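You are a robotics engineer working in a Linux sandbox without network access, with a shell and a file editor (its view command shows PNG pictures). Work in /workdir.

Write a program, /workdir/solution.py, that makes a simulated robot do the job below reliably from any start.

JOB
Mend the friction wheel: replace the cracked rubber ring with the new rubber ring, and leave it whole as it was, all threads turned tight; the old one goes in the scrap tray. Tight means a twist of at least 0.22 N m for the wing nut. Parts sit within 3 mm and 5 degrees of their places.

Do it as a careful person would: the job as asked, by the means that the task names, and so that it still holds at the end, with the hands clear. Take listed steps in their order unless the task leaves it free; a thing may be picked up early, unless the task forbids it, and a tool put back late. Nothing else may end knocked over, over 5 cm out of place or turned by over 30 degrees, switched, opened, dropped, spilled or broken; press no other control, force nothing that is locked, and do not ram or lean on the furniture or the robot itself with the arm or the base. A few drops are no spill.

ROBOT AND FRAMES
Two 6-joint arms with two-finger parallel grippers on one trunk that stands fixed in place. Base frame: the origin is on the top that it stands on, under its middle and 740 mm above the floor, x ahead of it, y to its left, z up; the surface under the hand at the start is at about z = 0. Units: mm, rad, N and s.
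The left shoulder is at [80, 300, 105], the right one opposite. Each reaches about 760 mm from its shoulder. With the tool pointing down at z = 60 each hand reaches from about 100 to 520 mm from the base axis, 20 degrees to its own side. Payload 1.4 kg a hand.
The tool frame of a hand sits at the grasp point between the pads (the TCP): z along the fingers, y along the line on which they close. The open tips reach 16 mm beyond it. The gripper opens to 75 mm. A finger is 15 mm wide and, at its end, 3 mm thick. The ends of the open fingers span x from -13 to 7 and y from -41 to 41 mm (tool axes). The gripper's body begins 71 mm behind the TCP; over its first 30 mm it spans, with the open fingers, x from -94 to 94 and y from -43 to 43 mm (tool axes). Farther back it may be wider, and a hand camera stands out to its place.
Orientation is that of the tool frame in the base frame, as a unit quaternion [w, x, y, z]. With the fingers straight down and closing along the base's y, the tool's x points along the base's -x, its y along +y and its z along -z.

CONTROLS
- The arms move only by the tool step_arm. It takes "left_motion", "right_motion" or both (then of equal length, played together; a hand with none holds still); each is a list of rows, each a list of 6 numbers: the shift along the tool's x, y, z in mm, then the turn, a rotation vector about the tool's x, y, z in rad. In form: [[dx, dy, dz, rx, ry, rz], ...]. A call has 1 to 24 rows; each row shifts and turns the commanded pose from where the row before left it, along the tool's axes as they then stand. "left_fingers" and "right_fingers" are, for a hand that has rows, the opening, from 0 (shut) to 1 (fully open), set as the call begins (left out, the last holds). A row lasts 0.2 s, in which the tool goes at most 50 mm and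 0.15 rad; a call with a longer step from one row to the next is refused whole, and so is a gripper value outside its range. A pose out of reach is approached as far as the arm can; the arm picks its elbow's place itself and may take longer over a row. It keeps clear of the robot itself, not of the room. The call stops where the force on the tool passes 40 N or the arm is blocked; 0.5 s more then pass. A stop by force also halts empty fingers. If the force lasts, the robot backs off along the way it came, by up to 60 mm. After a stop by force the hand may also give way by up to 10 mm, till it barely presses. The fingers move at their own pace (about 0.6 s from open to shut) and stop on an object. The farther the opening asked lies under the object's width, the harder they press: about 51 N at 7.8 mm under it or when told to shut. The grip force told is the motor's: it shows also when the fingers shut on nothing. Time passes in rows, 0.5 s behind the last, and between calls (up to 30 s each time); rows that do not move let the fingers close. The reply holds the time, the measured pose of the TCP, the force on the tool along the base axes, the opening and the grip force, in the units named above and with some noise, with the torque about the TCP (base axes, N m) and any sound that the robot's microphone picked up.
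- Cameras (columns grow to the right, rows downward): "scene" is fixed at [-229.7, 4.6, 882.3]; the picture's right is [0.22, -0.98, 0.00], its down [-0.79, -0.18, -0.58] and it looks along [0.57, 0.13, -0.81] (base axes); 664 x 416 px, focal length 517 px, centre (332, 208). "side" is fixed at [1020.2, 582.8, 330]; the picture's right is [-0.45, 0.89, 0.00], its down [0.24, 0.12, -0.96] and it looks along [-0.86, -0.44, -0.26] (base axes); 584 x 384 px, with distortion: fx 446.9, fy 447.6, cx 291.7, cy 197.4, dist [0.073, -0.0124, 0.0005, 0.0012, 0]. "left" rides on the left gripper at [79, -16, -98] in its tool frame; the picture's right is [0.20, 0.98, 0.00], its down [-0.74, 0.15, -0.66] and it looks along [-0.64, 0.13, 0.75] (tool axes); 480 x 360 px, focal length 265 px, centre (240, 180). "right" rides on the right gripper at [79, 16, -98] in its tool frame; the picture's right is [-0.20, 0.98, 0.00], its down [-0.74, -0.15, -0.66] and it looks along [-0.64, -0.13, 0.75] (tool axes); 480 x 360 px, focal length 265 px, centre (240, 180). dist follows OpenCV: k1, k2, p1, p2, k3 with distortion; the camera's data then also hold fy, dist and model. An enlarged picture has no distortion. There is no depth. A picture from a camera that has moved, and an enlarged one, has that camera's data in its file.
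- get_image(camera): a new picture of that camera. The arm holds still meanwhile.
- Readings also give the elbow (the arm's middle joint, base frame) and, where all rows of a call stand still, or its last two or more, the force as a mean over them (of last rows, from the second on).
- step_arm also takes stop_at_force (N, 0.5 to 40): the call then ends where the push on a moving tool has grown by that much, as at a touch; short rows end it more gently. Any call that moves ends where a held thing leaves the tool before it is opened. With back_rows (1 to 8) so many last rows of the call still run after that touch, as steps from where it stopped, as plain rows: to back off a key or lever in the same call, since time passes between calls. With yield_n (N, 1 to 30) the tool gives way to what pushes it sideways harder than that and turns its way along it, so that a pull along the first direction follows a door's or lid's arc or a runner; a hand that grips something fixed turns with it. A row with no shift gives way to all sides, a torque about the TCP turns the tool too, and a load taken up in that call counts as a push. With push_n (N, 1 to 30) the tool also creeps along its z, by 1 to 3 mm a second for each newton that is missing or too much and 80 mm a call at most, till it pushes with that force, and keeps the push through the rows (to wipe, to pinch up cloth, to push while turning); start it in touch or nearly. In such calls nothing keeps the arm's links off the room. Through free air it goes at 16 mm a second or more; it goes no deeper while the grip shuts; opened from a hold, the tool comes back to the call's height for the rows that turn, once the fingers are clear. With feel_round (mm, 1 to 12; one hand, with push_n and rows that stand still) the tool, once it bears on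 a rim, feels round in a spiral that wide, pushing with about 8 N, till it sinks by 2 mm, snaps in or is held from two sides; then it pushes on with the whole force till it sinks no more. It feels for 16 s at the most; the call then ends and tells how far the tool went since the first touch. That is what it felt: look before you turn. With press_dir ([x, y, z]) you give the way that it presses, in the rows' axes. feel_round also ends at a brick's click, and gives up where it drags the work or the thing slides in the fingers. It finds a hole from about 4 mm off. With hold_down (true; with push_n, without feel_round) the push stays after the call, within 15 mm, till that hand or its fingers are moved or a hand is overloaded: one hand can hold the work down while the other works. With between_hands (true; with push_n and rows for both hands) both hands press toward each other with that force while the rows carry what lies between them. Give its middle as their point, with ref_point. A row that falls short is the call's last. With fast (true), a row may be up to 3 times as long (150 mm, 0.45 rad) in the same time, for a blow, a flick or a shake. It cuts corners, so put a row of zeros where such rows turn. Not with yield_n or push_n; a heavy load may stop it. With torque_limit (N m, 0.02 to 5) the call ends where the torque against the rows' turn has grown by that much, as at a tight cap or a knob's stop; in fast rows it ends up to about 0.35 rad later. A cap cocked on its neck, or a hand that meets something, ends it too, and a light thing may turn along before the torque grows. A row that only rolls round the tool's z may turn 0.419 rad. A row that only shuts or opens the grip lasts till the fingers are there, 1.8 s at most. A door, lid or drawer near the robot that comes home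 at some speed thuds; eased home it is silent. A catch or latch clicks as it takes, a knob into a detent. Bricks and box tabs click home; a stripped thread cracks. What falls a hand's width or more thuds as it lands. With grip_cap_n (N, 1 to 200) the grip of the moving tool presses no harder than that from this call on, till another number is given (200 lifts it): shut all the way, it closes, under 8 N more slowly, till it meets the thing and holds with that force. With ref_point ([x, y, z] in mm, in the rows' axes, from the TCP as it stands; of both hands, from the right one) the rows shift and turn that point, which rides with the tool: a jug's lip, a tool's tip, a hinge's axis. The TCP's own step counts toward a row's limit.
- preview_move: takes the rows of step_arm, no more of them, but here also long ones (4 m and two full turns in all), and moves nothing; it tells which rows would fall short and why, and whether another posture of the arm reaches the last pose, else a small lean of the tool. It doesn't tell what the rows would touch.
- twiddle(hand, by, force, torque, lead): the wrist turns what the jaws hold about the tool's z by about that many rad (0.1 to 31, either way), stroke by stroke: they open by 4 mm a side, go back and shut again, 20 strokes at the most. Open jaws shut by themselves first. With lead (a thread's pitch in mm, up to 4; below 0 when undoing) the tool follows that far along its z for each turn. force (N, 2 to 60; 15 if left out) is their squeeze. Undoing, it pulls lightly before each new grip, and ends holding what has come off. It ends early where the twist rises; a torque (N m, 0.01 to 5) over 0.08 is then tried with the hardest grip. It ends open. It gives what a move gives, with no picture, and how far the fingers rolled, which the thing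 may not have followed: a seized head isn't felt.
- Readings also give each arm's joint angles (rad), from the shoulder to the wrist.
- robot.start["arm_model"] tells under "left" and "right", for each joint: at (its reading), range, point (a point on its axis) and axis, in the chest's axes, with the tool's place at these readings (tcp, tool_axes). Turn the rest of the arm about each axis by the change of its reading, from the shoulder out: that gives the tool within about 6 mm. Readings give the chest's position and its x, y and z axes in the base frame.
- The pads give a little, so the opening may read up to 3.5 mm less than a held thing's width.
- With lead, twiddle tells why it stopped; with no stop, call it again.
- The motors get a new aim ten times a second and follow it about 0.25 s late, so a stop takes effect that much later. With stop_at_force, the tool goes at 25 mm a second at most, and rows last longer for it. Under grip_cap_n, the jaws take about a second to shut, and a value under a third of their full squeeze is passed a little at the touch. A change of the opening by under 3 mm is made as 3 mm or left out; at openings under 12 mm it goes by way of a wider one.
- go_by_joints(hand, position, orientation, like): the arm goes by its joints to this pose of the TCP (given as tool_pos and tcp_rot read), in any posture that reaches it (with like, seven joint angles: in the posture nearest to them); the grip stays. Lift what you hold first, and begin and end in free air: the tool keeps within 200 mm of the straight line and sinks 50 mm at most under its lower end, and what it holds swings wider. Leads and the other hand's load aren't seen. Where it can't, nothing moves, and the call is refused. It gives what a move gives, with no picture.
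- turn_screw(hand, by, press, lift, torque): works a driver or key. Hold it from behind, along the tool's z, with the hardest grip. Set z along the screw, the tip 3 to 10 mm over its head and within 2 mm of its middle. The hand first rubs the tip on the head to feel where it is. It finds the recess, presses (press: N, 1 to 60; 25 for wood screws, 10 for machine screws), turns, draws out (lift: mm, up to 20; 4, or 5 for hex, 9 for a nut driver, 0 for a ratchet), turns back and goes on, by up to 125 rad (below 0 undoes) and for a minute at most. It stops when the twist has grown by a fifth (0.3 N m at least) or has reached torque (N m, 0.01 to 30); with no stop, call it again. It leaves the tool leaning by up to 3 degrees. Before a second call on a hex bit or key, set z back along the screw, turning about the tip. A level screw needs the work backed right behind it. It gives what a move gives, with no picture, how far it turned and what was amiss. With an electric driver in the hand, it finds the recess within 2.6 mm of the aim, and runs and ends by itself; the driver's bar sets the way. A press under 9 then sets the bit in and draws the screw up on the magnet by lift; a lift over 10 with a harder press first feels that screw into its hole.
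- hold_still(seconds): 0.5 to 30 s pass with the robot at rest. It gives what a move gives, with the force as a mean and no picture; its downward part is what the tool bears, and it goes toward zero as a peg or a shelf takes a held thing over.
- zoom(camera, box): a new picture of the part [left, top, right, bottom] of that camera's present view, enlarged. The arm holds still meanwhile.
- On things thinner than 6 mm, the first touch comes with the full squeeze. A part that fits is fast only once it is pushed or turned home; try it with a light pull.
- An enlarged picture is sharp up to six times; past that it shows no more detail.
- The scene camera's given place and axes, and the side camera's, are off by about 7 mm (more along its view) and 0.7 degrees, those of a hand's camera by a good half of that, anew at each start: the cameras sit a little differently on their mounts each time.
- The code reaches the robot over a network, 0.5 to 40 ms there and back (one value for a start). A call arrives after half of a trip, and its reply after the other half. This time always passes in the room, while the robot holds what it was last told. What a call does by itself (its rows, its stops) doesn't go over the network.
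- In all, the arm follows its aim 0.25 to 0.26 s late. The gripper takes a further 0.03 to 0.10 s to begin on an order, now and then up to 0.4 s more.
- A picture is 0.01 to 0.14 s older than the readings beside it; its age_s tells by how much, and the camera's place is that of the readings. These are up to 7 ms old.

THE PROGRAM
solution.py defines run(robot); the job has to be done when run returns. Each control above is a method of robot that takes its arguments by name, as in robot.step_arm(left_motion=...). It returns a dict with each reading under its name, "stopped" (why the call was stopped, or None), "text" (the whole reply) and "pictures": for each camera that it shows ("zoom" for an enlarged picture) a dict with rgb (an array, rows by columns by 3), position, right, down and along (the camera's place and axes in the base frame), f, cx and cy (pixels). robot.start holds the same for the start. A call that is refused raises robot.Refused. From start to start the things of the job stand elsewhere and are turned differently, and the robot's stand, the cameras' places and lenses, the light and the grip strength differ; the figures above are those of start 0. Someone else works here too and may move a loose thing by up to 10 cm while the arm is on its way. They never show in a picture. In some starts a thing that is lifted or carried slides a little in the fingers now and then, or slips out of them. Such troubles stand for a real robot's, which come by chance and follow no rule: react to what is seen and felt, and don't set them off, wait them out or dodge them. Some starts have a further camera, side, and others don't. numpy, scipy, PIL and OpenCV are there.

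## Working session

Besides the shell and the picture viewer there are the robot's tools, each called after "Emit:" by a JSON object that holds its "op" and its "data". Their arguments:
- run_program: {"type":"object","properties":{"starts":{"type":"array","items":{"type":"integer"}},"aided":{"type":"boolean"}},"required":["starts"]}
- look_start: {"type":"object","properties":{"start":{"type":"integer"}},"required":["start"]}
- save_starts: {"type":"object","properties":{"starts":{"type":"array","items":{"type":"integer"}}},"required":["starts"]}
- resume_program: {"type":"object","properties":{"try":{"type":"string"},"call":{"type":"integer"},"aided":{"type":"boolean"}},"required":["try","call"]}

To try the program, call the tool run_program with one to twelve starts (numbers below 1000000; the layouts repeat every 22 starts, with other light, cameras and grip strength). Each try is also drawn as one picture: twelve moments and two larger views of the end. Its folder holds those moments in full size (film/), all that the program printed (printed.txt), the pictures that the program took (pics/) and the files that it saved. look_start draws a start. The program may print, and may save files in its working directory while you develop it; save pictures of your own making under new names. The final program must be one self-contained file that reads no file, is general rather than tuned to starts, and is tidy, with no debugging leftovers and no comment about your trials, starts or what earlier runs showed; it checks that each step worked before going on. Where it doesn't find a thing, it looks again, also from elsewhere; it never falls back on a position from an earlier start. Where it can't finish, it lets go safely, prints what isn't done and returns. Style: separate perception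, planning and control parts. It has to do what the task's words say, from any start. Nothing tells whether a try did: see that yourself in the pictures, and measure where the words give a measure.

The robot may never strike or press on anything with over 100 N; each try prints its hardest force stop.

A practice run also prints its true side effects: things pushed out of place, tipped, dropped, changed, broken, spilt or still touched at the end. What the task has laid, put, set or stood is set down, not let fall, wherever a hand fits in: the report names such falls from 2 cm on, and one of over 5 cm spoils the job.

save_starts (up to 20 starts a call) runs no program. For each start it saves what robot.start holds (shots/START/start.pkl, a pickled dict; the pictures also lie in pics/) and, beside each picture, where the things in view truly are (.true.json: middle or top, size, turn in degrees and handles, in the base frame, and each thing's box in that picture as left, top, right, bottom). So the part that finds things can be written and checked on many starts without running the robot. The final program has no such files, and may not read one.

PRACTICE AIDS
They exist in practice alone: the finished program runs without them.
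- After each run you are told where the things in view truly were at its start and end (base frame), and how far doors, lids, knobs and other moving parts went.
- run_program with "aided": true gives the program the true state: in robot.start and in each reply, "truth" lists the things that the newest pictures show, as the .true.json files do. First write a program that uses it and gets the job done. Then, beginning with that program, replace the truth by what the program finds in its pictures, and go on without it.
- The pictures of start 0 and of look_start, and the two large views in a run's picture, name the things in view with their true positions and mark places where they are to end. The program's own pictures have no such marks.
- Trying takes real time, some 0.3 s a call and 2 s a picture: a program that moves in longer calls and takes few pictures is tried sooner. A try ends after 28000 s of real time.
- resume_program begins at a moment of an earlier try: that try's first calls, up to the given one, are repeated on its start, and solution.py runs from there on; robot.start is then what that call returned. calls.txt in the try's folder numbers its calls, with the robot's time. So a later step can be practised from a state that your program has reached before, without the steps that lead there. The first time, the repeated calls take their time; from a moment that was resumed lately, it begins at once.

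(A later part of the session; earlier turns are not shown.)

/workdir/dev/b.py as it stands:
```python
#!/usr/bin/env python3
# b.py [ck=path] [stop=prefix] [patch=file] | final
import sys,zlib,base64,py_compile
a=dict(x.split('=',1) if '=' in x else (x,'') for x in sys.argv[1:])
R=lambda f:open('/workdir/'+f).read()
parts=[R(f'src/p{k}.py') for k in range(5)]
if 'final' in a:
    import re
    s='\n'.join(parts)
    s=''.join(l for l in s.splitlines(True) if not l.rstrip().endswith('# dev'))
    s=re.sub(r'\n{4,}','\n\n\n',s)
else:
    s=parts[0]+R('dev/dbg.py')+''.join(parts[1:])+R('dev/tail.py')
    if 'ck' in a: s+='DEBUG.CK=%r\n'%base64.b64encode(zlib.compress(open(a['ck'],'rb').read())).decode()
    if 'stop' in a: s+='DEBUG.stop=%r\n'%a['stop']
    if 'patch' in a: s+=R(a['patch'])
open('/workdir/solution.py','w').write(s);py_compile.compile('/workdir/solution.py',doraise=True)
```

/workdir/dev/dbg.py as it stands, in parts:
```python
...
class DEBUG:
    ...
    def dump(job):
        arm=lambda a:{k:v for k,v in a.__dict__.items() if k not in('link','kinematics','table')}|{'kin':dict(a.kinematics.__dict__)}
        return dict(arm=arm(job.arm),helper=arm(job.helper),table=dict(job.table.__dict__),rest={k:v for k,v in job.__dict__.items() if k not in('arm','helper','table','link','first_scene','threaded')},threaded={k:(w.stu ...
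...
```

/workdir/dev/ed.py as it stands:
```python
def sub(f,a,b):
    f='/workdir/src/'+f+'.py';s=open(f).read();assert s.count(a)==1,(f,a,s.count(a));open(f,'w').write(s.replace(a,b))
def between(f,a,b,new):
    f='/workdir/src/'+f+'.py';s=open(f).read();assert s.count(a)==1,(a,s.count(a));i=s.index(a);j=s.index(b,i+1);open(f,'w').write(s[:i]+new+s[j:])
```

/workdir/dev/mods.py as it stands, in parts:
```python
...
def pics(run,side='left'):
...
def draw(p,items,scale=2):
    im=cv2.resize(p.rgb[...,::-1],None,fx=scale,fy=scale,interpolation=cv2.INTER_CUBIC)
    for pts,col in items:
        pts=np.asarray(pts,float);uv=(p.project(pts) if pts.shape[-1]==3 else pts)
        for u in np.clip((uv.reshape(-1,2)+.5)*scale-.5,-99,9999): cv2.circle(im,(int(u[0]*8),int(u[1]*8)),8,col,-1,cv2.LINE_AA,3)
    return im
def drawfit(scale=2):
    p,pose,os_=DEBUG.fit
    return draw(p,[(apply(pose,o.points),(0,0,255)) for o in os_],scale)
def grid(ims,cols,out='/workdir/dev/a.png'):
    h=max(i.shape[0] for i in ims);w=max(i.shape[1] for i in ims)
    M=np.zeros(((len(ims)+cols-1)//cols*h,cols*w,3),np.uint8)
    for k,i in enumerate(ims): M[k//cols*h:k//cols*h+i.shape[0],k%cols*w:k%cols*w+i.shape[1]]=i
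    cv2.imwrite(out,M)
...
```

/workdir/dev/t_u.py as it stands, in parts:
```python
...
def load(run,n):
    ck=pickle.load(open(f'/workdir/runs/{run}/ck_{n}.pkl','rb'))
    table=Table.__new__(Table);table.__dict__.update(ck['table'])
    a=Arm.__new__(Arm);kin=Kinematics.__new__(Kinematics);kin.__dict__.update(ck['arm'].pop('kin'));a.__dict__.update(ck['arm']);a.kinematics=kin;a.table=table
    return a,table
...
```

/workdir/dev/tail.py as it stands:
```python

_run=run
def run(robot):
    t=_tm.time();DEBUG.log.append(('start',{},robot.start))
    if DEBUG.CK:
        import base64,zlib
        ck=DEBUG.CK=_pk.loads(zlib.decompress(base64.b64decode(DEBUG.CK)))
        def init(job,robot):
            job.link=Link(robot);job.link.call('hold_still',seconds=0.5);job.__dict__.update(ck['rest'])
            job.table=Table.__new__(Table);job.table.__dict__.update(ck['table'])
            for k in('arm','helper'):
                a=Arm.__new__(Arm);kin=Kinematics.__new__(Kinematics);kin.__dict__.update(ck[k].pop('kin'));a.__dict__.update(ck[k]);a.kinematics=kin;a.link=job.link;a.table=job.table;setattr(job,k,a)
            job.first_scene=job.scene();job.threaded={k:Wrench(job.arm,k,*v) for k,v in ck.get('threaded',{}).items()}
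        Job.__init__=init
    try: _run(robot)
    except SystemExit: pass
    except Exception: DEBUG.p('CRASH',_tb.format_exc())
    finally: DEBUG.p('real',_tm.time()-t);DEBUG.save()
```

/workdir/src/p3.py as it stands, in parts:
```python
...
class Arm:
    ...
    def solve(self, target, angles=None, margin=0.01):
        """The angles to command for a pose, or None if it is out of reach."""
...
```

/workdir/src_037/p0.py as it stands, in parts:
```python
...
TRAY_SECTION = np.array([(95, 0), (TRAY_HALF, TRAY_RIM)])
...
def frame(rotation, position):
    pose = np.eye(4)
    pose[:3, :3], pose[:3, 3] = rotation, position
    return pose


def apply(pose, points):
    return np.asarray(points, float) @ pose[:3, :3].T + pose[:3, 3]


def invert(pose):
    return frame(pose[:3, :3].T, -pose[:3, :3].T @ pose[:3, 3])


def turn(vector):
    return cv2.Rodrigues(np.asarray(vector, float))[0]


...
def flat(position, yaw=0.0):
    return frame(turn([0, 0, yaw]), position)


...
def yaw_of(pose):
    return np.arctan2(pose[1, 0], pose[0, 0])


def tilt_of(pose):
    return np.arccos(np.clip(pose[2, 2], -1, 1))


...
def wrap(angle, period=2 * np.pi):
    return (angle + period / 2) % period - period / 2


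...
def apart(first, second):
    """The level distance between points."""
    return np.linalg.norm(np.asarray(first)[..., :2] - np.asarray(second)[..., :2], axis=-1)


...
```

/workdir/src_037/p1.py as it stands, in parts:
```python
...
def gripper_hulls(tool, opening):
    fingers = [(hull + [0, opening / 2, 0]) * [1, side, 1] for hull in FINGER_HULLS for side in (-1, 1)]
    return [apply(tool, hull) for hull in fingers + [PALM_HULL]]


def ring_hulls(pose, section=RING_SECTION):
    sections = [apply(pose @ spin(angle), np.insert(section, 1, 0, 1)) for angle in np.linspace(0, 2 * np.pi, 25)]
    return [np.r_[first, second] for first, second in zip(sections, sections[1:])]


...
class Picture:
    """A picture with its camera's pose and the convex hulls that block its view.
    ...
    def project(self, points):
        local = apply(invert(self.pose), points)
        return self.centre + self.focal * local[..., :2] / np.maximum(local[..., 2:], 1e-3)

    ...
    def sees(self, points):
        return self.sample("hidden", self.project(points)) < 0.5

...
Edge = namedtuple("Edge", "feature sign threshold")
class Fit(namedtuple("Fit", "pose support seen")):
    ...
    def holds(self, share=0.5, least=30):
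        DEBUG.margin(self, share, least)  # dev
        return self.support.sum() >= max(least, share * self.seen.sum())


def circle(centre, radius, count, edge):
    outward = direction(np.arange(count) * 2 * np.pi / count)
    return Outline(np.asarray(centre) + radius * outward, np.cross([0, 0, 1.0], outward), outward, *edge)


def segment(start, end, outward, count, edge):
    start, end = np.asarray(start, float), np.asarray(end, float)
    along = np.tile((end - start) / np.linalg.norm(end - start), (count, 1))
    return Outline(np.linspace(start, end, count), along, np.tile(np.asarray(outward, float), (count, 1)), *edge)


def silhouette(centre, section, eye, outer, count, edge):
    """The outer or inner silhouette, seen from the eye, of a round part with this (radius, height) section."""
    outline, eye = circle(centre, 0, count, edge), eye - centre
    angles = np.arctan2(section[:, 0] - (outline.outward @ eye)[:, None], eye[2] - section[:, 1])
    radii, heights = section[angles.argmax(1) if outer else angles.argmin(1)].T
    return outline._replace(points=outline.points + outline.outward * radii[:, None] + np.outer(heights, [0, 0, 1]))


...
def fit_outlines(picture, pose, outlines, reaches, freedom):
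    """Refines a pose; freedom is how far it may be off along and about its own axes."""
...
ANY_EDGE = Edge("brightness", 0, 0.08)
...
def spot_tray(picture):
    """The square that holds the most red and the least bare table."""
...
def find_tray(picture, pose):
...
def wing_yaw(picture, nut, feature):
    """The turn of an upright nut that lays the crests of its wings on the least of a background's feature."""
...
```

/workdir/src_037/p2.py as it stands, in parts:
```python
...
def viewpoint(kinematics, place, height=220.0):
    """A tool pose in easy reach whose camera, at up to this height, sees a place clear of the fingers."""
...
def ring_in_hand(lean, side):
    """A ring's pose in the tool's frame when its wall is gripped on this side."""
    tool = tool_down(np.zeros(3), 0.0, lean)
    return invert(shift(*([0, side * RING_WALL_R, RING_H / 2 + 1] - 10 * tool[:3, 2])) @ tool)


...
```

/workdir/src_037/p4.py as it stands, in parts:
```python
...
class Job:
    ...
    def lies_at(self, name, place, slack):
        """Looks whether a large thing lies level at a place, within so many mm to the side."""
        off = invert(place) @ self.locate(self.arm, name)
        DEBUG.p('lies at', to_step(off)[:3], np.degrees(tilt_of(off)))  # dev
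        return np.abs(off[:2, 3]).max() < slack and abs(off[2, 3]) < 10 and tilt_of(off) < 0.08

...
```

```bash
cd /workdir && cat > /tmp/q.py <<'E'
exec(open('/workdir/dev/mods.py').read())
run='037_start97'
P={p.index:p for p in pics(run)}
print(sorted(i for i in P if 205<i<335))
ims=[]
for i in (209,221,224,236,312):
    p=P[i]
    print(i,p.tool[:3,3],p.eye)
    tray=flat([675.3,308.7,0],np.radians(46))
    sides = silhouette(np.zeros(3), TRAY_SECTION, apply(invert(tray), p.eye), True, 4, ANY_EDGE)
    outl=[segment(m-80*a,m+80*a,o,30,ANY_EDGE) for m,a,o in zip(*sides[:3])]
    ims.append(draw(p,[(apply(tray,o.points),(0,255,0)) for o in outl],1.1))
grid(ims,3)
E
python /tmp/q.py
```

```text
[208, 210, 212, 214, 222, 225, 227, 229, 231, 233, 235, 237, 239, 241, 244, 246, 248, 250, 252, 254, 256, 258, 260, 263, 265, 267, 269, 271, 273, 275, 277, 279, 282, 284, 286, 288, 290, 292, 294, 296, 298, 301, 303, 305, 307, 309, 311, 313, 315]Traceback (most recent call last):
  File "/tmp/q.py", line 7, in <module>
    p=P[i]
      ~^^^
KeyError: 209
```

View /workdir/dev/a.png

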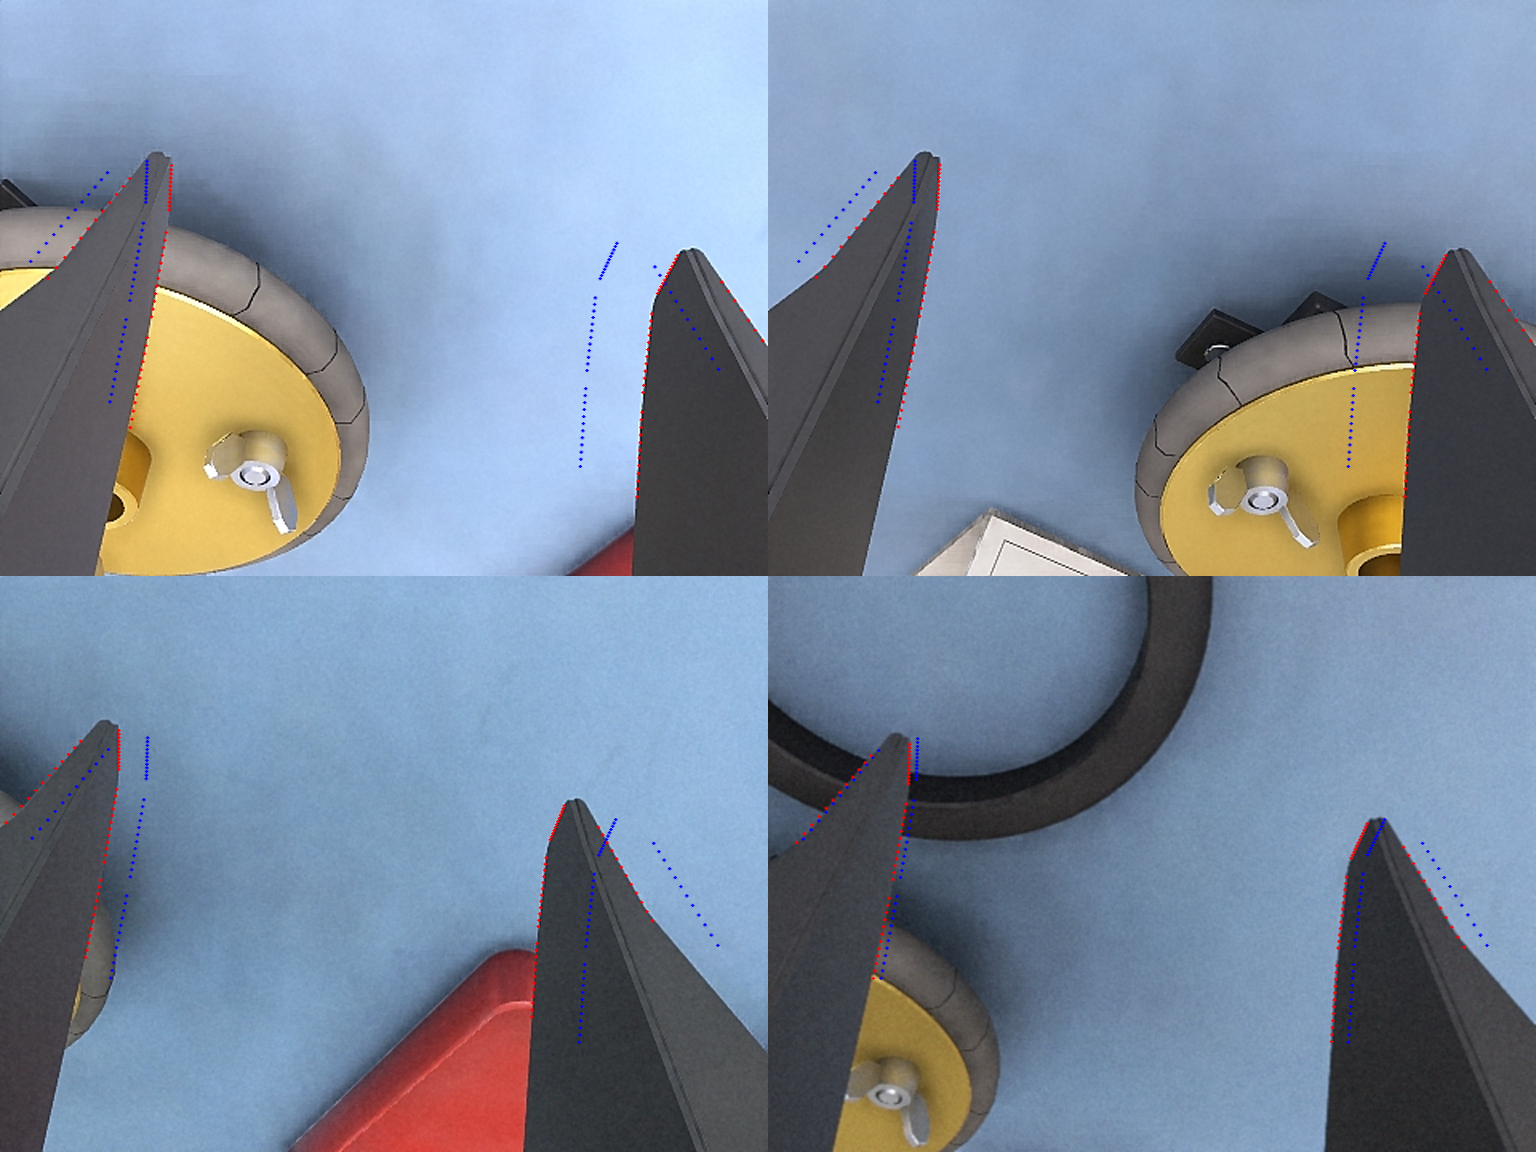

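```bash
cd /workdir && sed -i 's/(209,221,224,236,312)/(210,222,225,227,237,313)/' /tmp/q.py && python /tmp/q.py
```

```text
[208, 210, 212, 214, 222, 225, 227, 229, 231, 233, 235, 237, 239, 241, 244, 246, 248, 250, 252, 254, 256, 258, 260, 263, 265, 267, 269, 271, 273, 275, 277, 279, 282, 284, 286, 288, 290, 292, 294, 296, 298, 301, 303, 305, 307, 309, 311, 313, 315]
210 [407.63 304.41 239.01] [295.19 286.7  300.21]
222 [405.95 304.19 243.15] [292.65 289.04 303.44]
225 [422.76 306.07 241.44] [309.67 289.42 301.74]
227 [261.79 320.79 170.45] [214.84 236.89 256.81]
237 [421.59 303.75 239.6 ] [308.78 287.56 300.54]
313 [427.1  304.34 238.86] [314.36 287.6  299.79]
```

View /workdir/dev/a.png

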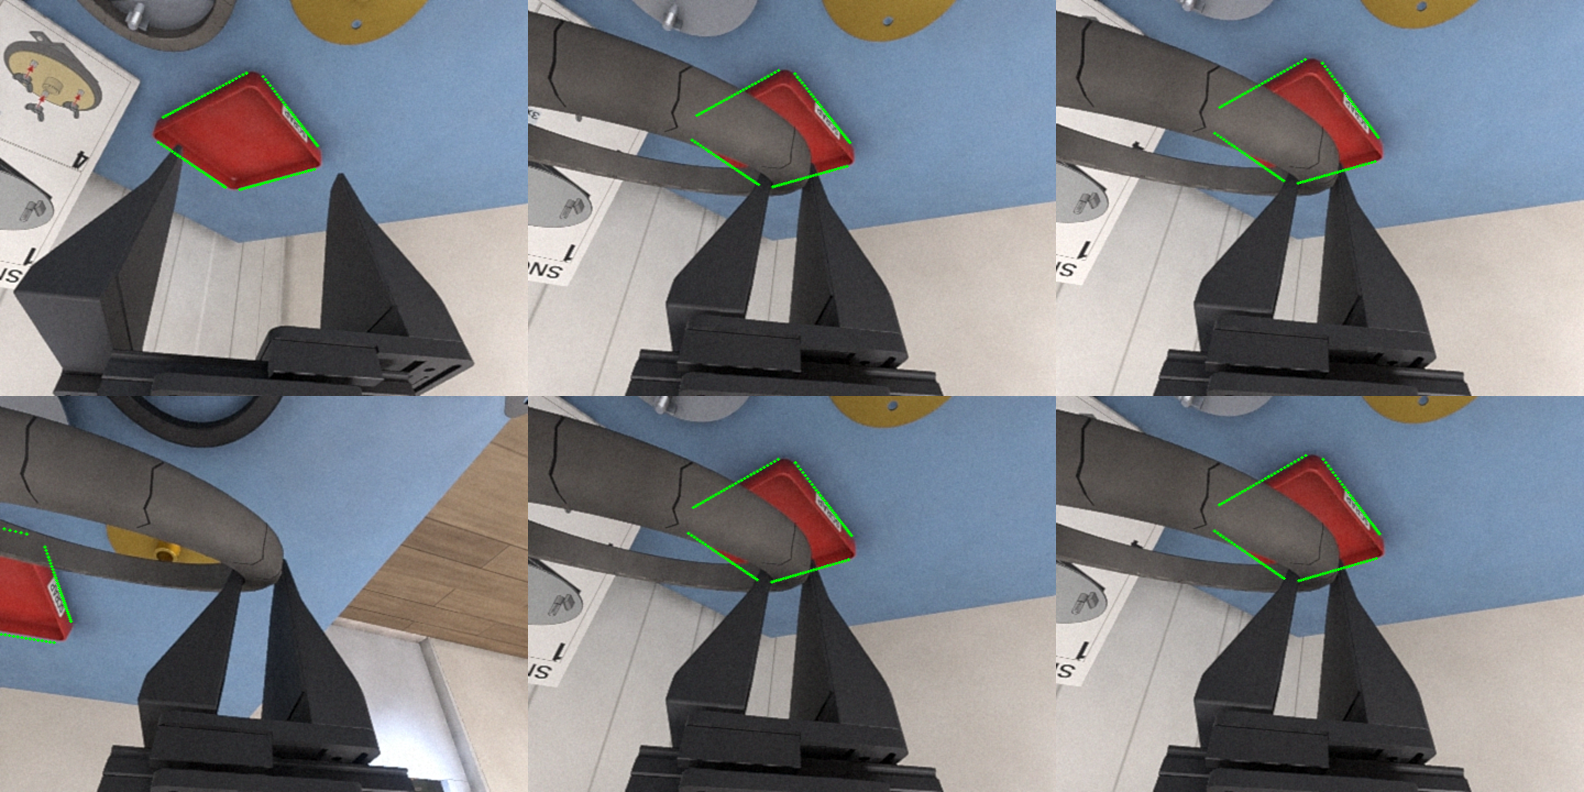

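```bash
cd /workdir && cat dev/t_u.py | head -30; cat > /tmp/q.py <<'E'
exec(open('dev/t_u.py').read().split("if __name__")[0])
arm,table=load('037_start97',10)
K=arm.kinematics
raw=dict(arm.lens);raw['rgb']=np.zeros((360,480,3),np.uint8)
def rolled(view,a): return frame(turn([0,0,a])@view[:3,:3],view[:3,3])
for dist in (250,400,600):
  for lean in (0,0.3,0.55,0.72):
    row=''
    for side in (-1,1):
      held=ring_in_hand(lean,side)
      place=K.shoulder+[dist,0,0]
      v0=viewpoint(K,place,300)
      row+=' | y %+d:'%np.sign(held[1,3])
      for a in (0,0.3,0.5,0.7):
        v=rolled(v0,a*np.sign(held[1,3]))
        p=Picture(raw,arm.balance,v@arm.camera,gripper_hulls(v,16)+ring_hulls(v@held))
        n=[]
        for yaw in (0,0.4,0.8,1.2):
          tray=flat(place,yaw)
          sides = silhouette(np.zeros(3), TRAY_SECTION, apply(invert(tray), p.eye), True, 4, ANY_EDGE)
          n.append(sum(p.sees(apply(tray,segment(m-80*al,m+80*al,o,30,ANY_EDGE).points)).sum() for m,al,o in zip(*sides[:3])))
        row+=' %3d%s'%(min(n),' ' if arm.solve(v) is not None else '!')
    print(dist,lean,row)
E
python /tmp/q.py
```

```text
exec(open('/workdir/dev/mods.py').read())
def load(run,n):
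    ck=pickle.load(open(f'/workdir/runs/{run}/ck_{n}.pkl','rb'))
    table=Table.__new__(Table);table.__dict__.update(ck['table'])
    a=Arm.__new__(Arm);kin=Kinematics.__new__(Kinematics);kin.__dict__.update(ck['arm'].pop('kin'));a.__dict__.update(ck['arm']);a.kinematics=kin;a.table=table
    return a,table
if __name__=='__main__':
  arm,table=load('028_start5',5)
  print(arm.kinematics.shoulder,{k:v[:3,3] for k,v in table.things.items()})
  for yaw in (15,195):
    nut=shift(272,304,0)@spin(np.radians(yaw))@NUT_RESTS[3]
    table.things['nut 1']=nut
    tool=righting_grip(nut).tool
    print(yaw,np.degrees(yaw_of(nut)),np.degrees(heading_of(tool)),[arm.solve(shift(z=r)@p) is not None for p in (tool,righted(tool)) for r in (-5,80)],table.corridor_room('nut 1',nut[:3,3],heading_of(tool)))
250 0  | y +1:  82   78   74   65  | y -1:  87   86   85   80 
250 0.3  | y +1:  84   78   75   63  | y -1:  78   81   81   78 
250 0.55  | y +1:  78   77   77   65  | y -1:  69   68   74   74 
250 0.72  | y +1:  76   73   75   67  | y -1:  71   73   71   68 
400 0  | y +1:  83   84   79   75  | y -1:  82   87   83   84 
400 0.3  | y +1:  80   80   80   75  | y -1:  77   84   82   82 
400 0.55  | y +1:  78   81   84   82  | y -1:  71   78   76   80 
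400 0.72  | y +1:  79   85   84   85  | y -1:  66   71   77   82 
600 0  | y +1:  79   87  119! 111! | y -1:  80   80   77!  92!
600 0.3  | y +1:  74   90  119! 111! | y -1:  76   76   78!  97!
600 0.55  | y +1:  71   90  119! 111! | y -1:  65   72   78! 104!
600 0.72  | y +1:  73   95  119! 111! | y -1:  53   66   84! 110!
```

```bash
cd /workdir && cat > dev/t_t0.py <<'E'
exec(open('/workdir/dev/mods.py').read())
import re
out=[]
for d in sorted(glob.glob('runs/03[0-7]_start*')):
    T=open(d+'/out.txt').read().splitlines() if os.path.exists(d+'/out.txt') else []
    plan=None;up=False;idx=[];last=None
    for l in T:
        m=re.search(r'plan old ring \(([\d.]+), (-?1)',l)
        if m: plan=(float(m[1]),int(m[2]))
        if 'ring up' in l and plan: up=True
        if 'put old ring' in l or 'SLIP' in l: up=False;plan=None
        m=re.match(r'\[(\d+) .*locate tray [\d.-]+ (.*)',l)
        if m:
            q=re.match(r'\[(.*?)\] yaw (-?\d+)',m[2])
            if q: last=flat([float(x) for x in q[1].split()],np.radians(float(q[2])))
            if up and plan: idx.append((int(m[1]),plan))
        if idx and not up: break
    if not idx: continue
    P={p.index:p for p in pics(d[5:])}
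    for i,plan in idx[:12]:
        p=P[i];p.hulls+=ring_hulls(p.tool@ring_in_hand(*plan));out.append((d[5:],i,plan,p,last))
pickle.dump(out,open('dev/tray.pkl','wb'));print(len(out))
E
time python dev/t_t0.py; cat > dev/t_t1.py <<'E'
exec(open('/workdir/dev/mods.py').read())
DEBUG.margin=lambda *a:None
D=pickle.load(open('dev/tray.pkl','rb'))
def err(a,b):
    return None if a is None else (int(apart(a[:3,3],b[:3,3])),int(np.degrees(wrap(yaw_of(a)-yaw_of(b),np.pi/2))))
for run,i,plan,p,true in D:
    s=spot_tray(p)
    if s.score<0.1: continue
    f=find_tray(p,s.pose);g=find_tray(p,true)
    e=err(s.pose,true)
    if f is None or err(f,true)[0]>3 or e[0]>20: print(run,i,plan,'%.2f'%s.score,e,err(f,true),err(g,true))
E
time python dev/t_t1.py
```

```text
70
030_start60 222 (0.0, 1) 0.52 (13, 0) (10, 0) (9, 0)
031_start70 224 (0.65, -1) 0.62 (6, 0) None None
032_start74 226 (0.55, 1) 0.32 (22, -2) (0, 0) (0, 0)
032_start76 223 (0.45, 1) 0.45 (16, -2) (11, -5) (0, 0)
032_start78 222 (0.3, 1) 0.48 (22, 2) (0, 0) (0, 0)
035_start78 221 (0.3, 1) 0.49 (21, 2) (0, 0) (0, 0)
035_start96 223 (0.55, 1) 0.34 (21, -2) (0, 0) (0, 0)
037_start97 222 (0.72, 1) 0.28 (4, -2) None None
037_start97 225 (0.72, 1) 0.31 (4, -2) None None
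037_start97 229 (0.72, 1) 0.22 (6, -2) None None
037_start97 233 (0.72, 1) 0.22 (4, -2) None None
037_start97 237 (0.72, 1) 0.29 (4, -2) None None
037_start97 241 (0.72, 1) 0.25 (4, -2) None (0, 0)
037_start97 244 (0.72, 1) 0.29 (4, -2) None None
037_start97 248 (0.72, 1) 0.22 (6, -2) None None
037_start97 252 (0.72, 1) 0.23 (4, -2) None None
real	0m12.751s
user	0m2.324s
sys	0m10.207s

real	0m23.051s
user	0m21.993s
sys	0m1.228s
```

```bash
cd /workdir && cat > /tmp/q.py <<'E'
exec(open('/workdir/dev/mods.py').read())
DEBUG.margin=lambda *a:None
D=pickle.load(open('dev/tray.pkl','rb'))
ims=[]
for run,i,plan,p,true in D:
    if (run,i) in (('030_start60',222),('031_start70',224),('032_start76',223),('037_start97',222)):
        find_tray(p,spot_tray(p).pose);im=drawfit(3)
        c=(p.project(true[:3,3])*3).astype(int);x=int(np.clip(c[0]-390,0,1440-780));y=int(np.clip(c[1]-280,0,1080-560))
        im=im[y:y+560,x:x+780].copy()
        _,pose,os_=DEBUG.fit
        for o in os_:
            for u in p.project(apply(pose,o.points)): cv2.circle(im,(int(u[0]*3+1-x),int(u[1]*3+1-y)),2,(0,255,0),-1)
        ims.append(im)
grid(ims,2)
E
python /tmp/q.py
```

```text
(no output)
```

View /workdir/dev/a.png

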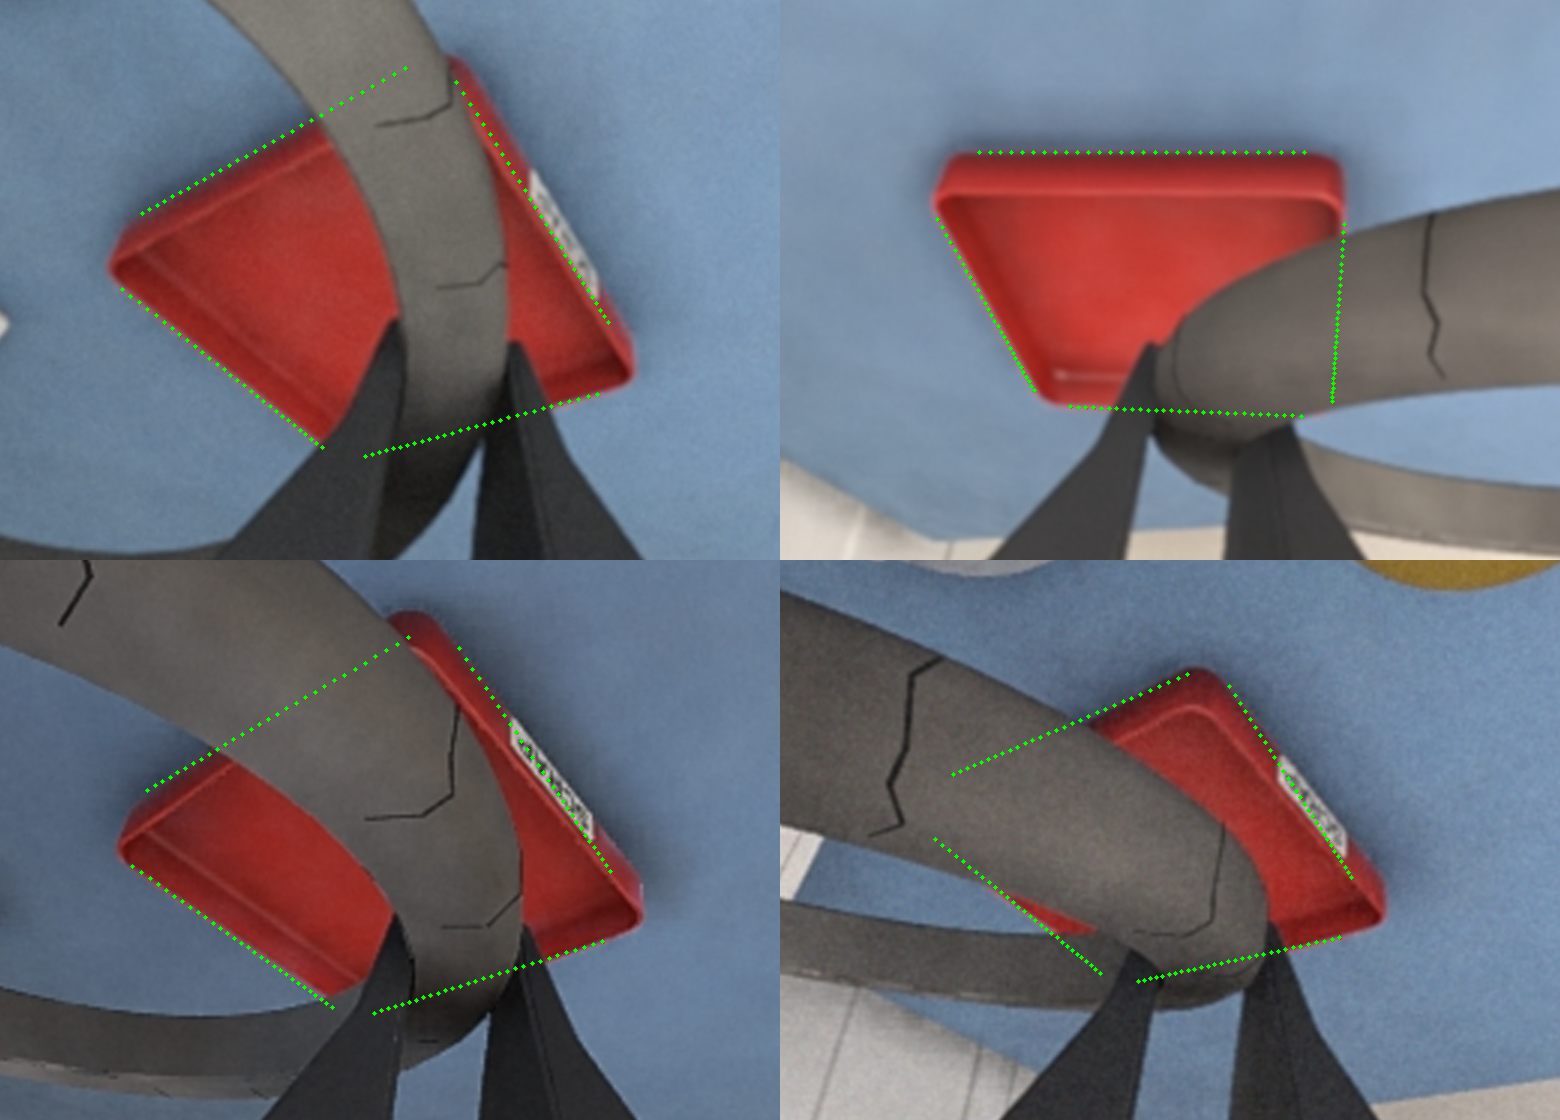

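```bash
cd /workdir && cat > /tmp/e.py <<'E'
exec(open('/workdir/dev/ed.py').read())
between('p1','def find_tray(','def wing_yaw(','''def find_tray(picture, pose):
    """A label may cover the middle of a side, so only the ends count; two sides that meet fix the tray's place."""
    for reaches in ([30, 15], [6, 3]):
        sides = silhouette(np.zeros(3), TRAY_SECTION, apply(invert(pose), picture.eye), True, 4, ANY_EDGE)
        outlines = [segment(middle + end * 42 * along, middle + end * 84 * along, outward, 15, Edge("redness", -1, 0.15))
                    for middle, along, outward in zip(*sides[:3]) for end in (-1, 1)]
        fit = fit_outlines(picture, pose, outlines, reaches, [15, 15, 3, 0.01, 0.01, 0.09])
        pose = fit.pose
    return pose if fit.support.reshape(2, 2, 2).sum((0, 2)).min() >= 10 and fit.holds(0.6) else None


''')
E
python /tmp/e.py; cat > dev/t_t2.py <<'E'
exec(open('/workdir/dev/mods.py').read())
import re
out=[]
for d in sorted(glob.glob('runs/03[0-7]_start*')):
    T=open(d+'/out.txt').read().splitlines() if os.path.exists(d+'/out.txt') else []
    plan=None;up=False;idx=[]
    for l in T:
        m=re.search(r'plan old ring \(([\d.]+), (-?1)',l)
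        if m: plan=(float(m[1]),int(m[2]))
        if 'ring up' in l and plan: up=True
        if 'put old ring' in l or 'SLIP' in l: up=False;plan=None
        m=re.match(r'\[(\d+) .*locate tray [\d.-]+ (.*)',l)
        if m:
            q=re.match(r'\[(.*?)\] yaw (-?\d+)',m[2])
            idx.append((int(m[1]),plan if up else None,flat([float(x) for x in q[1].split()],np.radians(float(q[2]))) if q else None))
    if not idx: continue
    P={p.index:p for p in pics(d[5:])}
    for i,plan,old in idx[:14]:
        p=P[i]
        if plan: p.hulls+=ring_hulls(p.tool@ring_in_hand(*plan))
        out.append((d[5:],i,plan,p,old,spot_tray(p)))
        for k in list(vars(p)):
            if k not in ('rgb','balance','focal','centre','pose','hulls','tool','index'): del vars(p)[k]
pickle.dump(out,open('dev/tray.pkl','wb'));print(len(out))
E
time python dev/t_t2.py; cat > dev/t_t1.py <<'E'
exec(open('/workdir/dev/mods.py').read())
M=[]
DEBUG.margin=lambda f,s,l:M.append((f.support.sum()/max(l,s*f.seen.sum()),f.support.reshape(2,2,2).sum((0,2)).min()))
D=pickle.load(open('dev/tray.pkl','rb'))
def err(a,b):
    return None if a is None or b is None else (round(float(apart(a[:3,3],b[:3,3]))),round(np.degrees(wrap(yaw_of(a)-yaw_of(b),np.pi/2))),round(a[2,3]))
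prev={};allm=[]
for run,i,plan,p,old,s in D:
    if s.score<0.1: continue
    M.clear();f=find_tray(p,s.pose)
    e=err(f,prev.get(run));eo=err(f,old)
    if f is None or (e and (e[0]>3 or abs(e[2])>3)) or (eo and eo[0]>3) or M[-1][0]<1.3 or M[-1][1]<16: print(run,i,plan,'%.2f'%s.score,'vs prev',e,'vs old',eo,np.round(M,2))
    if f is not None and not plan: prev[run]=f
    for k in list(vars(p)):
        if k not in ('rgb','balance','focal','centre','pose','hulls','tool','index'): del vars(p)[k]
E
time python dev/t_t1.py
```

```text
255
030_start53 224 (0.72, -1) 0.61 vs prev (3, 0, 0) vs old (4, -1, 0) [[ 1.67 30.  ]]
030_start59 216 None 0.94 vs prev (4, 0, 1) vs old (1, 0, 1) [[ 1.67 54.  ]]
031_start109 228 (0.0, 1) 0.51 vs prev (2, 0, 2) vs old (13, 0, 2) [[ 1.65 30.  ]]
031_start65 243 (0.0, 1) 0.52 vs prev (1, 0, 2) vs old (13, -1, 2) [[ 1.67 31.  ]]
031_start71 211 None 0.96 vs prev (4, 0, -1) vs old (0, 0, -1) [[ 1.67 45.  ]]
031_start71 243 None 0.75 vs prev (4, 1, 0) vs old (0, 0, 0) [[ 1.67 49.  ]]
031_start87 224 (0.0, 1) 0.51 vs prev (1, 0, 1) vs old (13, -1, 1) [[ 1.67 30.  ]]
032_start75 226 (0.72, -1) 0.69 vs prev (3, 0, 0) vs old (5, -1, 0) [[ 1.64 30.  ]]
032_start78 210 None 0.93 vs prev (4, 0, 3) vs old (1, 0, 3) [[ 1.65 48.  ]]
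032_start78 222 (0.3, 1) 0.48 vs prev (4, 0, 4) vs old (2, -1, 4) [[ 1.64 29.  ]]
032_start78 242 None 0.71 vs prev (1, 0, 4) vs old (0, 0, 4) [[ 1.67 49.  ]]
032_start85 229 (0.3, 1) 0.47 vs prev (1, 0, 3) vs old (12, -1, 3) [[ 1.64 30.  ]]
035_start78 221 (0.3, 1) 0.49 vs prev (1, 1, 4) vs old (1, 0, 4) [[ 1.67 30.  ]]
035_start83 253 None 0.70 vs prev (1, 0, 2) vs old (6, -2, 2) [[ 1.67 45.  ]]
035_start94 256 None 0.93 vs prev (4, -1, -2) vs old (0, 0, -2) [[ 1.67 45.  ]]
035_start94 288 None 0.73 vs prev (4, 0, -2) vs old (0, 0, -2) [[ 1.67 45.  ]]
035_start96 236 None 0.42 vs prev (1, 0, 3) vs old (1, 0, 3) [[ 1.15 30.  ]]
037_start104 223 (0.45, 1) 0.45 vs prev (0, 0, 2) vs old (8, 4, 2) [[ 1.65 30.  ]]
037_start105 253 None 0.72 vs prev (8, 0, 9) vs old (1, 0, 9) [[ 1.67 57.  ]]
real	1m15.293s
user	1m6.403s
sys	0m8.531s

real	0m13.497s
user	0m13.132s
sys	0m0.540s
```

```bash
cd /workdir && grep -n "locate tray\|MISSED\|plan \|ring up\|put old\|lies at\|locate old\|offsets\|TEXT" runs/037_start105/out.txt | cut -c1-200; grep -h "lies at" runs/03[0-7]*/out.txt | sed 's/.*lies at//' | tr -d '[]' | awk '{a=$1<0?-$1:$1;b=$2<0?-$2:$2;c=$3<0?-$3:$3; if(c>4||a>10||b>10||$4>2.5)print}'
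```

```text
18:[18 25s] offsets [ 1.6 -1.   0.3 -5.7  3.8  5.2] [425.9 159.5   0.6] 104.4345243948711 rms [0.4 1.  0.9 0.4 0.3 0.5]
21:[20 30s] locate tray 0.96 [528.6 370.4  -0.4] yaw 58 tilt 0.6 []
152:[215 446s] locate tray 0.96 [528.1 370.4  -0.6] yaw 58 tilt 0.7 []
154:[217 449s] locate old ring 0.02 [402.9 168.3  32.1] yaw -0 tilt 0.7 []
155:[217 449s] lies at [-238.2   -2.7   25.9] 0.6006848422961392
156:[217 449s] plan old ring (0.3, -1, 5, 3) roll 30
159:[225 459s] ring up  o 16.0 F [ 0.4 -0.5 -1.5] T 0.01 p [412.7 101.4  88.1] h 38 []
161:[228 463s] locate tray 0.62 [529.4 370.1  -1.2] yaw 57 tilt 0.4 []
164:[248 480s] put old ring gap 4.6  o 15.7 F [ 2.7 -0.3  7.1] T -0.01 p [538.6 303.5  24.2] h 8 []
166:[253 488s] locate tray 0.72 [536.1 371.5   9.2] yaw 58 tilt 0.8 []
168:[255 490s] locate old ring 0.02 [525.6 372.    8.1] yaw 0 tilt 0.9 []
169:[255 490s] lies at [-5.2  9.2 -5. ] 1.413702864335433
173:[257 494s] plan new ring (0.15, 1, 0, 5) roll -0
176:[264 504s] ring up  o 15.4 F [-0.3  0.1 -1.6] T 0.02 p [314.2  24.   89.2] h -11 []
182:[289 526s] lies at [0.7 1.9 1.9] 0.4360667003785284
194:[318 555s] lies at [ 0.9 -0.3  1.6] 0.22785438145817594
 -203.5  131.4   23.1 0.48823996678099185
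 -242.6   94.9   24.  0.3068494322168629
 -301.7   59.7   22.7 0.4851669409808343
 -299.3  -35.1   24.6 0.10725832553897083
 -187.9  136.8   23.1 0.721186708041167
 -230.2  -28.6   23.4 0.6073014655090553
 -312.6    4.1   24.9 0.07300355052107756
 -210.2   42.7   23.1 0.3335009515708119
 -266.9   -4.2   23.4 0.3191154199107977
 -238.1   -2.8   26.2 0.8899588425101823
 -237.9   -1.9   26.2 0.9549504228852825
 -1.   2.8  4.1 0.7533695796909404
 -204.3  148.1   26.4 0.572067826131186
 -258.    71.3   22.4 0.7912911788542308
 -108.4 -203.1   28.9 1.1974897169250878
 12.8 -0.1  5.6 0.9953084350184696
 -221.1 -208.6   29.3 0.17161672485266335
 0.4 3.7 6.5 0.9116918831055526
 -107.3 -204.3   27.8 1.0576496027631324
 -107.4 -201.6   28.3 1.225681511202197
 13.   0.3  4.7 1.2088507849400902
 -225.2 -139.5   33.5 1.1765581980529267
 -236.6 -181.7   27.9 0.7432389883071797
 -1.1 -0.2  8.1 0.9282017171580261
 -220.1  -93.4   28.9 0.2805123111359168
 -2.1  0.8  6.  1.6592974469028217
 -291.7  -39.3   25.9 0.11140794229824719
 -311.7 -105.5   27.9 0.8142342839722808
 -4.8  5.6  5.4 0.476694907932616
 -254.  -139.9   28.  0.7505915193195628
 -235.5 -134.7   27.5 0.20625825504719686
 0.4 0.2 5.7 0.44611786519864255
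 -293.1   21.7   28.5 0.05542914398585057
 -107.3 -204.5   27.7 1.1186989831616176
 13.4  1.1  6.2 1.216345564174603
 -204.7  129.7   23.2 0.11752344335871805
 -242.9   94.8   24.9 0.39734153447986925
 -302.4   56.9   23.6 0.13434266622020213
 -300.3  -35.1   25.8 0.07696694005381985
 -187.5  135.1   21.1 0.2319178541937878
 -231.5  -28.9   23.9 0.5330712486964705
 -313.7    4.1   25.4 0.17787850886654963
 -211.8   42.9   24.5 0.02221267049096818
 -265.6   -4.    24.7 0.1824197109410491
 -232.7   34.2   17.6 19.27725426080651
 -237.9   -2.4   25.6 0.8835362486406972
 -237.7   -1.7   26.  0.9233541530610281
 -237.7   -2.2   25.7 0.8278697450631795
 -237.3   -2.    25.5 0.9062175069226528
 -238.    -2.    25.2 0.9304531669762183
 -237.3   -2.    25.6 0.9036443814291953
 -201.9  148.8   26.  0.4455268190069146
 -257.4   71.7   22.1 0.24522817065374802
   2.4 -12.8   1.5 0.6251689669408688
 -188.7  134.8   22.7 0.2400995303474668
 -237.8   -1.8   26.5 0.8535390262970906
 -2.4  8.1  5.7 2.5245427356089283
 -219.9 -210.7   29.3 0.25086513458332854
 -0.1  0.8  5.3 1.2380742795596804
 -226.4 -138.2   32.4 0.703975152751435
 -235.6 -181.8   28.  0.3567574321408598
 -1.1  2.9  6.8 1.1017990516385265
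 -219.6  -94.8   28.1 0.17590222787503573
 -1.7  3.5  5.9 1.1657275087124754
 -291.9  -40.9   25.7 0.24742784652468588
 -312.5 -104.5   29.1 0.9647536797253656
 -2.5  3.7  6.2 0.3257620683970176
 -254.2 -140.5   27.3 0.686799980341911
 -0.1  0.2  5.  0.30032232863343883
 -233.  -132.7   29.7 0.5122746763700404
 0.6 1.3 4.8 0.4408583168691784
 -293.5   23.    26.9 0.10154000225561374
 -203.4  130.4   24.5 0.48052334145643566
 -186.8  137.4   22.7 0.3869794866876147
 -232.1  -27.3   24.3 0.46655438256058607
 -312.7    4.3   24.5 0.23437443498360863
 -210.5   43.4   23.1 0.44896811766386086
 -266.4   -4.3   24.  0.129956192394386
 -238.2   -2.7   25.9 0.6006848422961392
 -5.2  9.2 -5.  1.413702864335433
 -204.4  148.1   26.2 0.3339820771086106
 -236.2 -182.3   28.7 0.8125094917017874
 -3.3  1.6  7.2 1.0977205410082478
 -234.4 -182.8   27.3 0.44613640283358347
 1.7 0.1 6.7 0.8854469933234829
 -244.2   95.3   25.3 0.7675699142231623
 -2.4  4.   4.3 0.3626232633800188
 -299.2  -36.    25.1 0.24345553545507187
```

```bash
cd /workdir && cat > /tmp/e.py <<'E'
exec(open('/workdir/dev/ed.py').read())
sub('p4','abs(off[2, 3]) < 10 and tilt_of(off) < 0.08','abs(off[2, 3]) < max(10, slack / 2) and tilt_of(off) < 0.08')
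E
python /tmp/e.py; grep -H "SLIP\|MISSED\|FAILED" runs/02[4-9]*/out.txt runs/03[0-7]*/out.txt | grep -v "_start97" | cut -c1-170 | sed 's/runs\///; s/\/out.txt//' | grep "^024\|^030\|^031\|^032\|^035\|^037"; python dev/b.py
```

```text
024_start41:[271 521s] MISSED the new ring didn't go down into its place
024_start43:[45 76s] MISSED the fingers lost nut 1
024_start48:[466 870s] MISSED the fingers came down on nut 3
024_start49:[251 496s] MISSED the new ring isn't where it was
024_start50:[325 589s] SLIP plate [350.  356.3  22.7] yaw 17 tilt 1.0 []
024_start50:[325 589s] MISSED the plate slipped out of the fingers
024_start51:[261 496s] SLIP new ring [368.9 137.9  84.5] yaw -36 tilt 0.7 []
024_start51:[261 496s] MISSED the new ring slipped out of the fingers
030_start54:[244 497s] MISSED the new ring isn't where it was
030_start59:[292 562s] SLIP plate [275.7 284.8  77.7] yaw 3 tilt 0.9 []
030_start59:[292 562s] MISSED the plate slipped out of the fingers
030_start61:[146 309s] MISSED the fingers lost nut 3
030_start61:[180 416s] MISSED the fingers lost nut 3
030_start61:[191 434s] MISSED the fingers lost nut 3
030_start61:[254 508s] MISSED the old ring isn't where it was
030_start62:[253 490s] MISSED the new ring isn't where it was
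031_start65:[227 466s] SLIP old ring [ 371.  -131.8   60.1] yaw 48 tilt 0.2 []
031_start65:[227 466s] MISSED the old ring slipped out of the fingers
031_start69:[188 374s] MISSED the fingers lost nut 3
031_start69:[201 385s] MISSED the fingers lost nut 3
031_start69:[522 956s] SLIP nut 3 [367.  116.2  80.2] yaw -0 tilt 0.5 None
031_start69:[522 956s] MISSED the nut 3 slipped out of the fingers
031_start71:[249 490s] MISSED the new ring isn't where it was
031_start87:[98 199s] SLIP nut 2 [ 328.1 -144.    78.9] yaw 120 tilt 1.4 None
031_start87:[98 199s] MISSED the nut 2 slipped out of the fingers
031_start87:[128 290s] SLIP nut 2 [ 249.9 -185.4   17.6] yaw 31 tilt 0.5 None
031_start87:[128 290s] MISSED the nut 2 slipped out of the fingers
031_start87:[436 839s] SLIP nut 3 [ 163.9 -121.9   78.5] yaw 39 tilt 0.2 None
031_start87:[436 839s] MISSED the nut 3 slipped out of the fingers
032_start78:[405 713s] MISSED the nut 2 didn't come to rest on the table
032_start78:[412 721s] MISSED the nut 2 didn't come to rest on the table
032_start78:[419 728s] MISSED the nut 2 didn't come to rest on the table
032_start78:[424 734s] MISSED the nut 2 didn't come to rest on the table
032_start78:[429 740s] MISSED the nut 2 didn't come to rest on the table
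032_start78:[434 746s] MISSED the nut 2 didn't come to rest on the table
032_start78:[434 746s] FAILED the nut 2 didn't come to rest on the table
032_start80:[331 577s] SLIP plate [311.5 264.6  24.1] yaw 15 tilt 1.0 []
032_start80:[331 577s] MISSED the plate slipped out of the fingers
032_start82:[221 454s] SLIP old ring [422.5 253.5 148.5] yaw -12 tilt 8.9 []
032_start82:[221 454s] MISSED the old ring slipped out of the fingers
032_start83:[215 458s] MISSED the old ring isn't where it was
032_start83:[222 467s] MISSED the old ring isn't where it was
032_start83:[229 477s] MISSED the old ring isn't where it was
032_start83:[236 487s] MISSED the old ring isn't where it was
032_start83:[243 496s] MISSED the old ring isn't where it was
032_start83:[250 506s] MISSED the old ring isn't where it was
032_start83:[250 506s] FAILED the old ring isn't where it was
035_start86:[41 61s] MISSED the new ring isn't where it was
035_start88:[46 65s] SLIP new ring [ 256.4 -278.1   22.5] yaw 7 tilt 4.9 []
035_start88:[46 65s] MISSED the new ring slipped out of the fingers
035_start89:[174 400s] MISSED the nut 3 didn't come to rest on the table
035_start92:[233 480s] MISSED the old ring didn't go down into its place
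035_start92:[479 881s] MISSED the fingers came down on nut 3
035_start96:[233 474s] MISSED the old ring didn't go down into its place
035_start96:[346 598s] MISSED the fingers came down on nut 1
037_start98:[8 10s] FAILED the left camera shows its fingers too poorly
```

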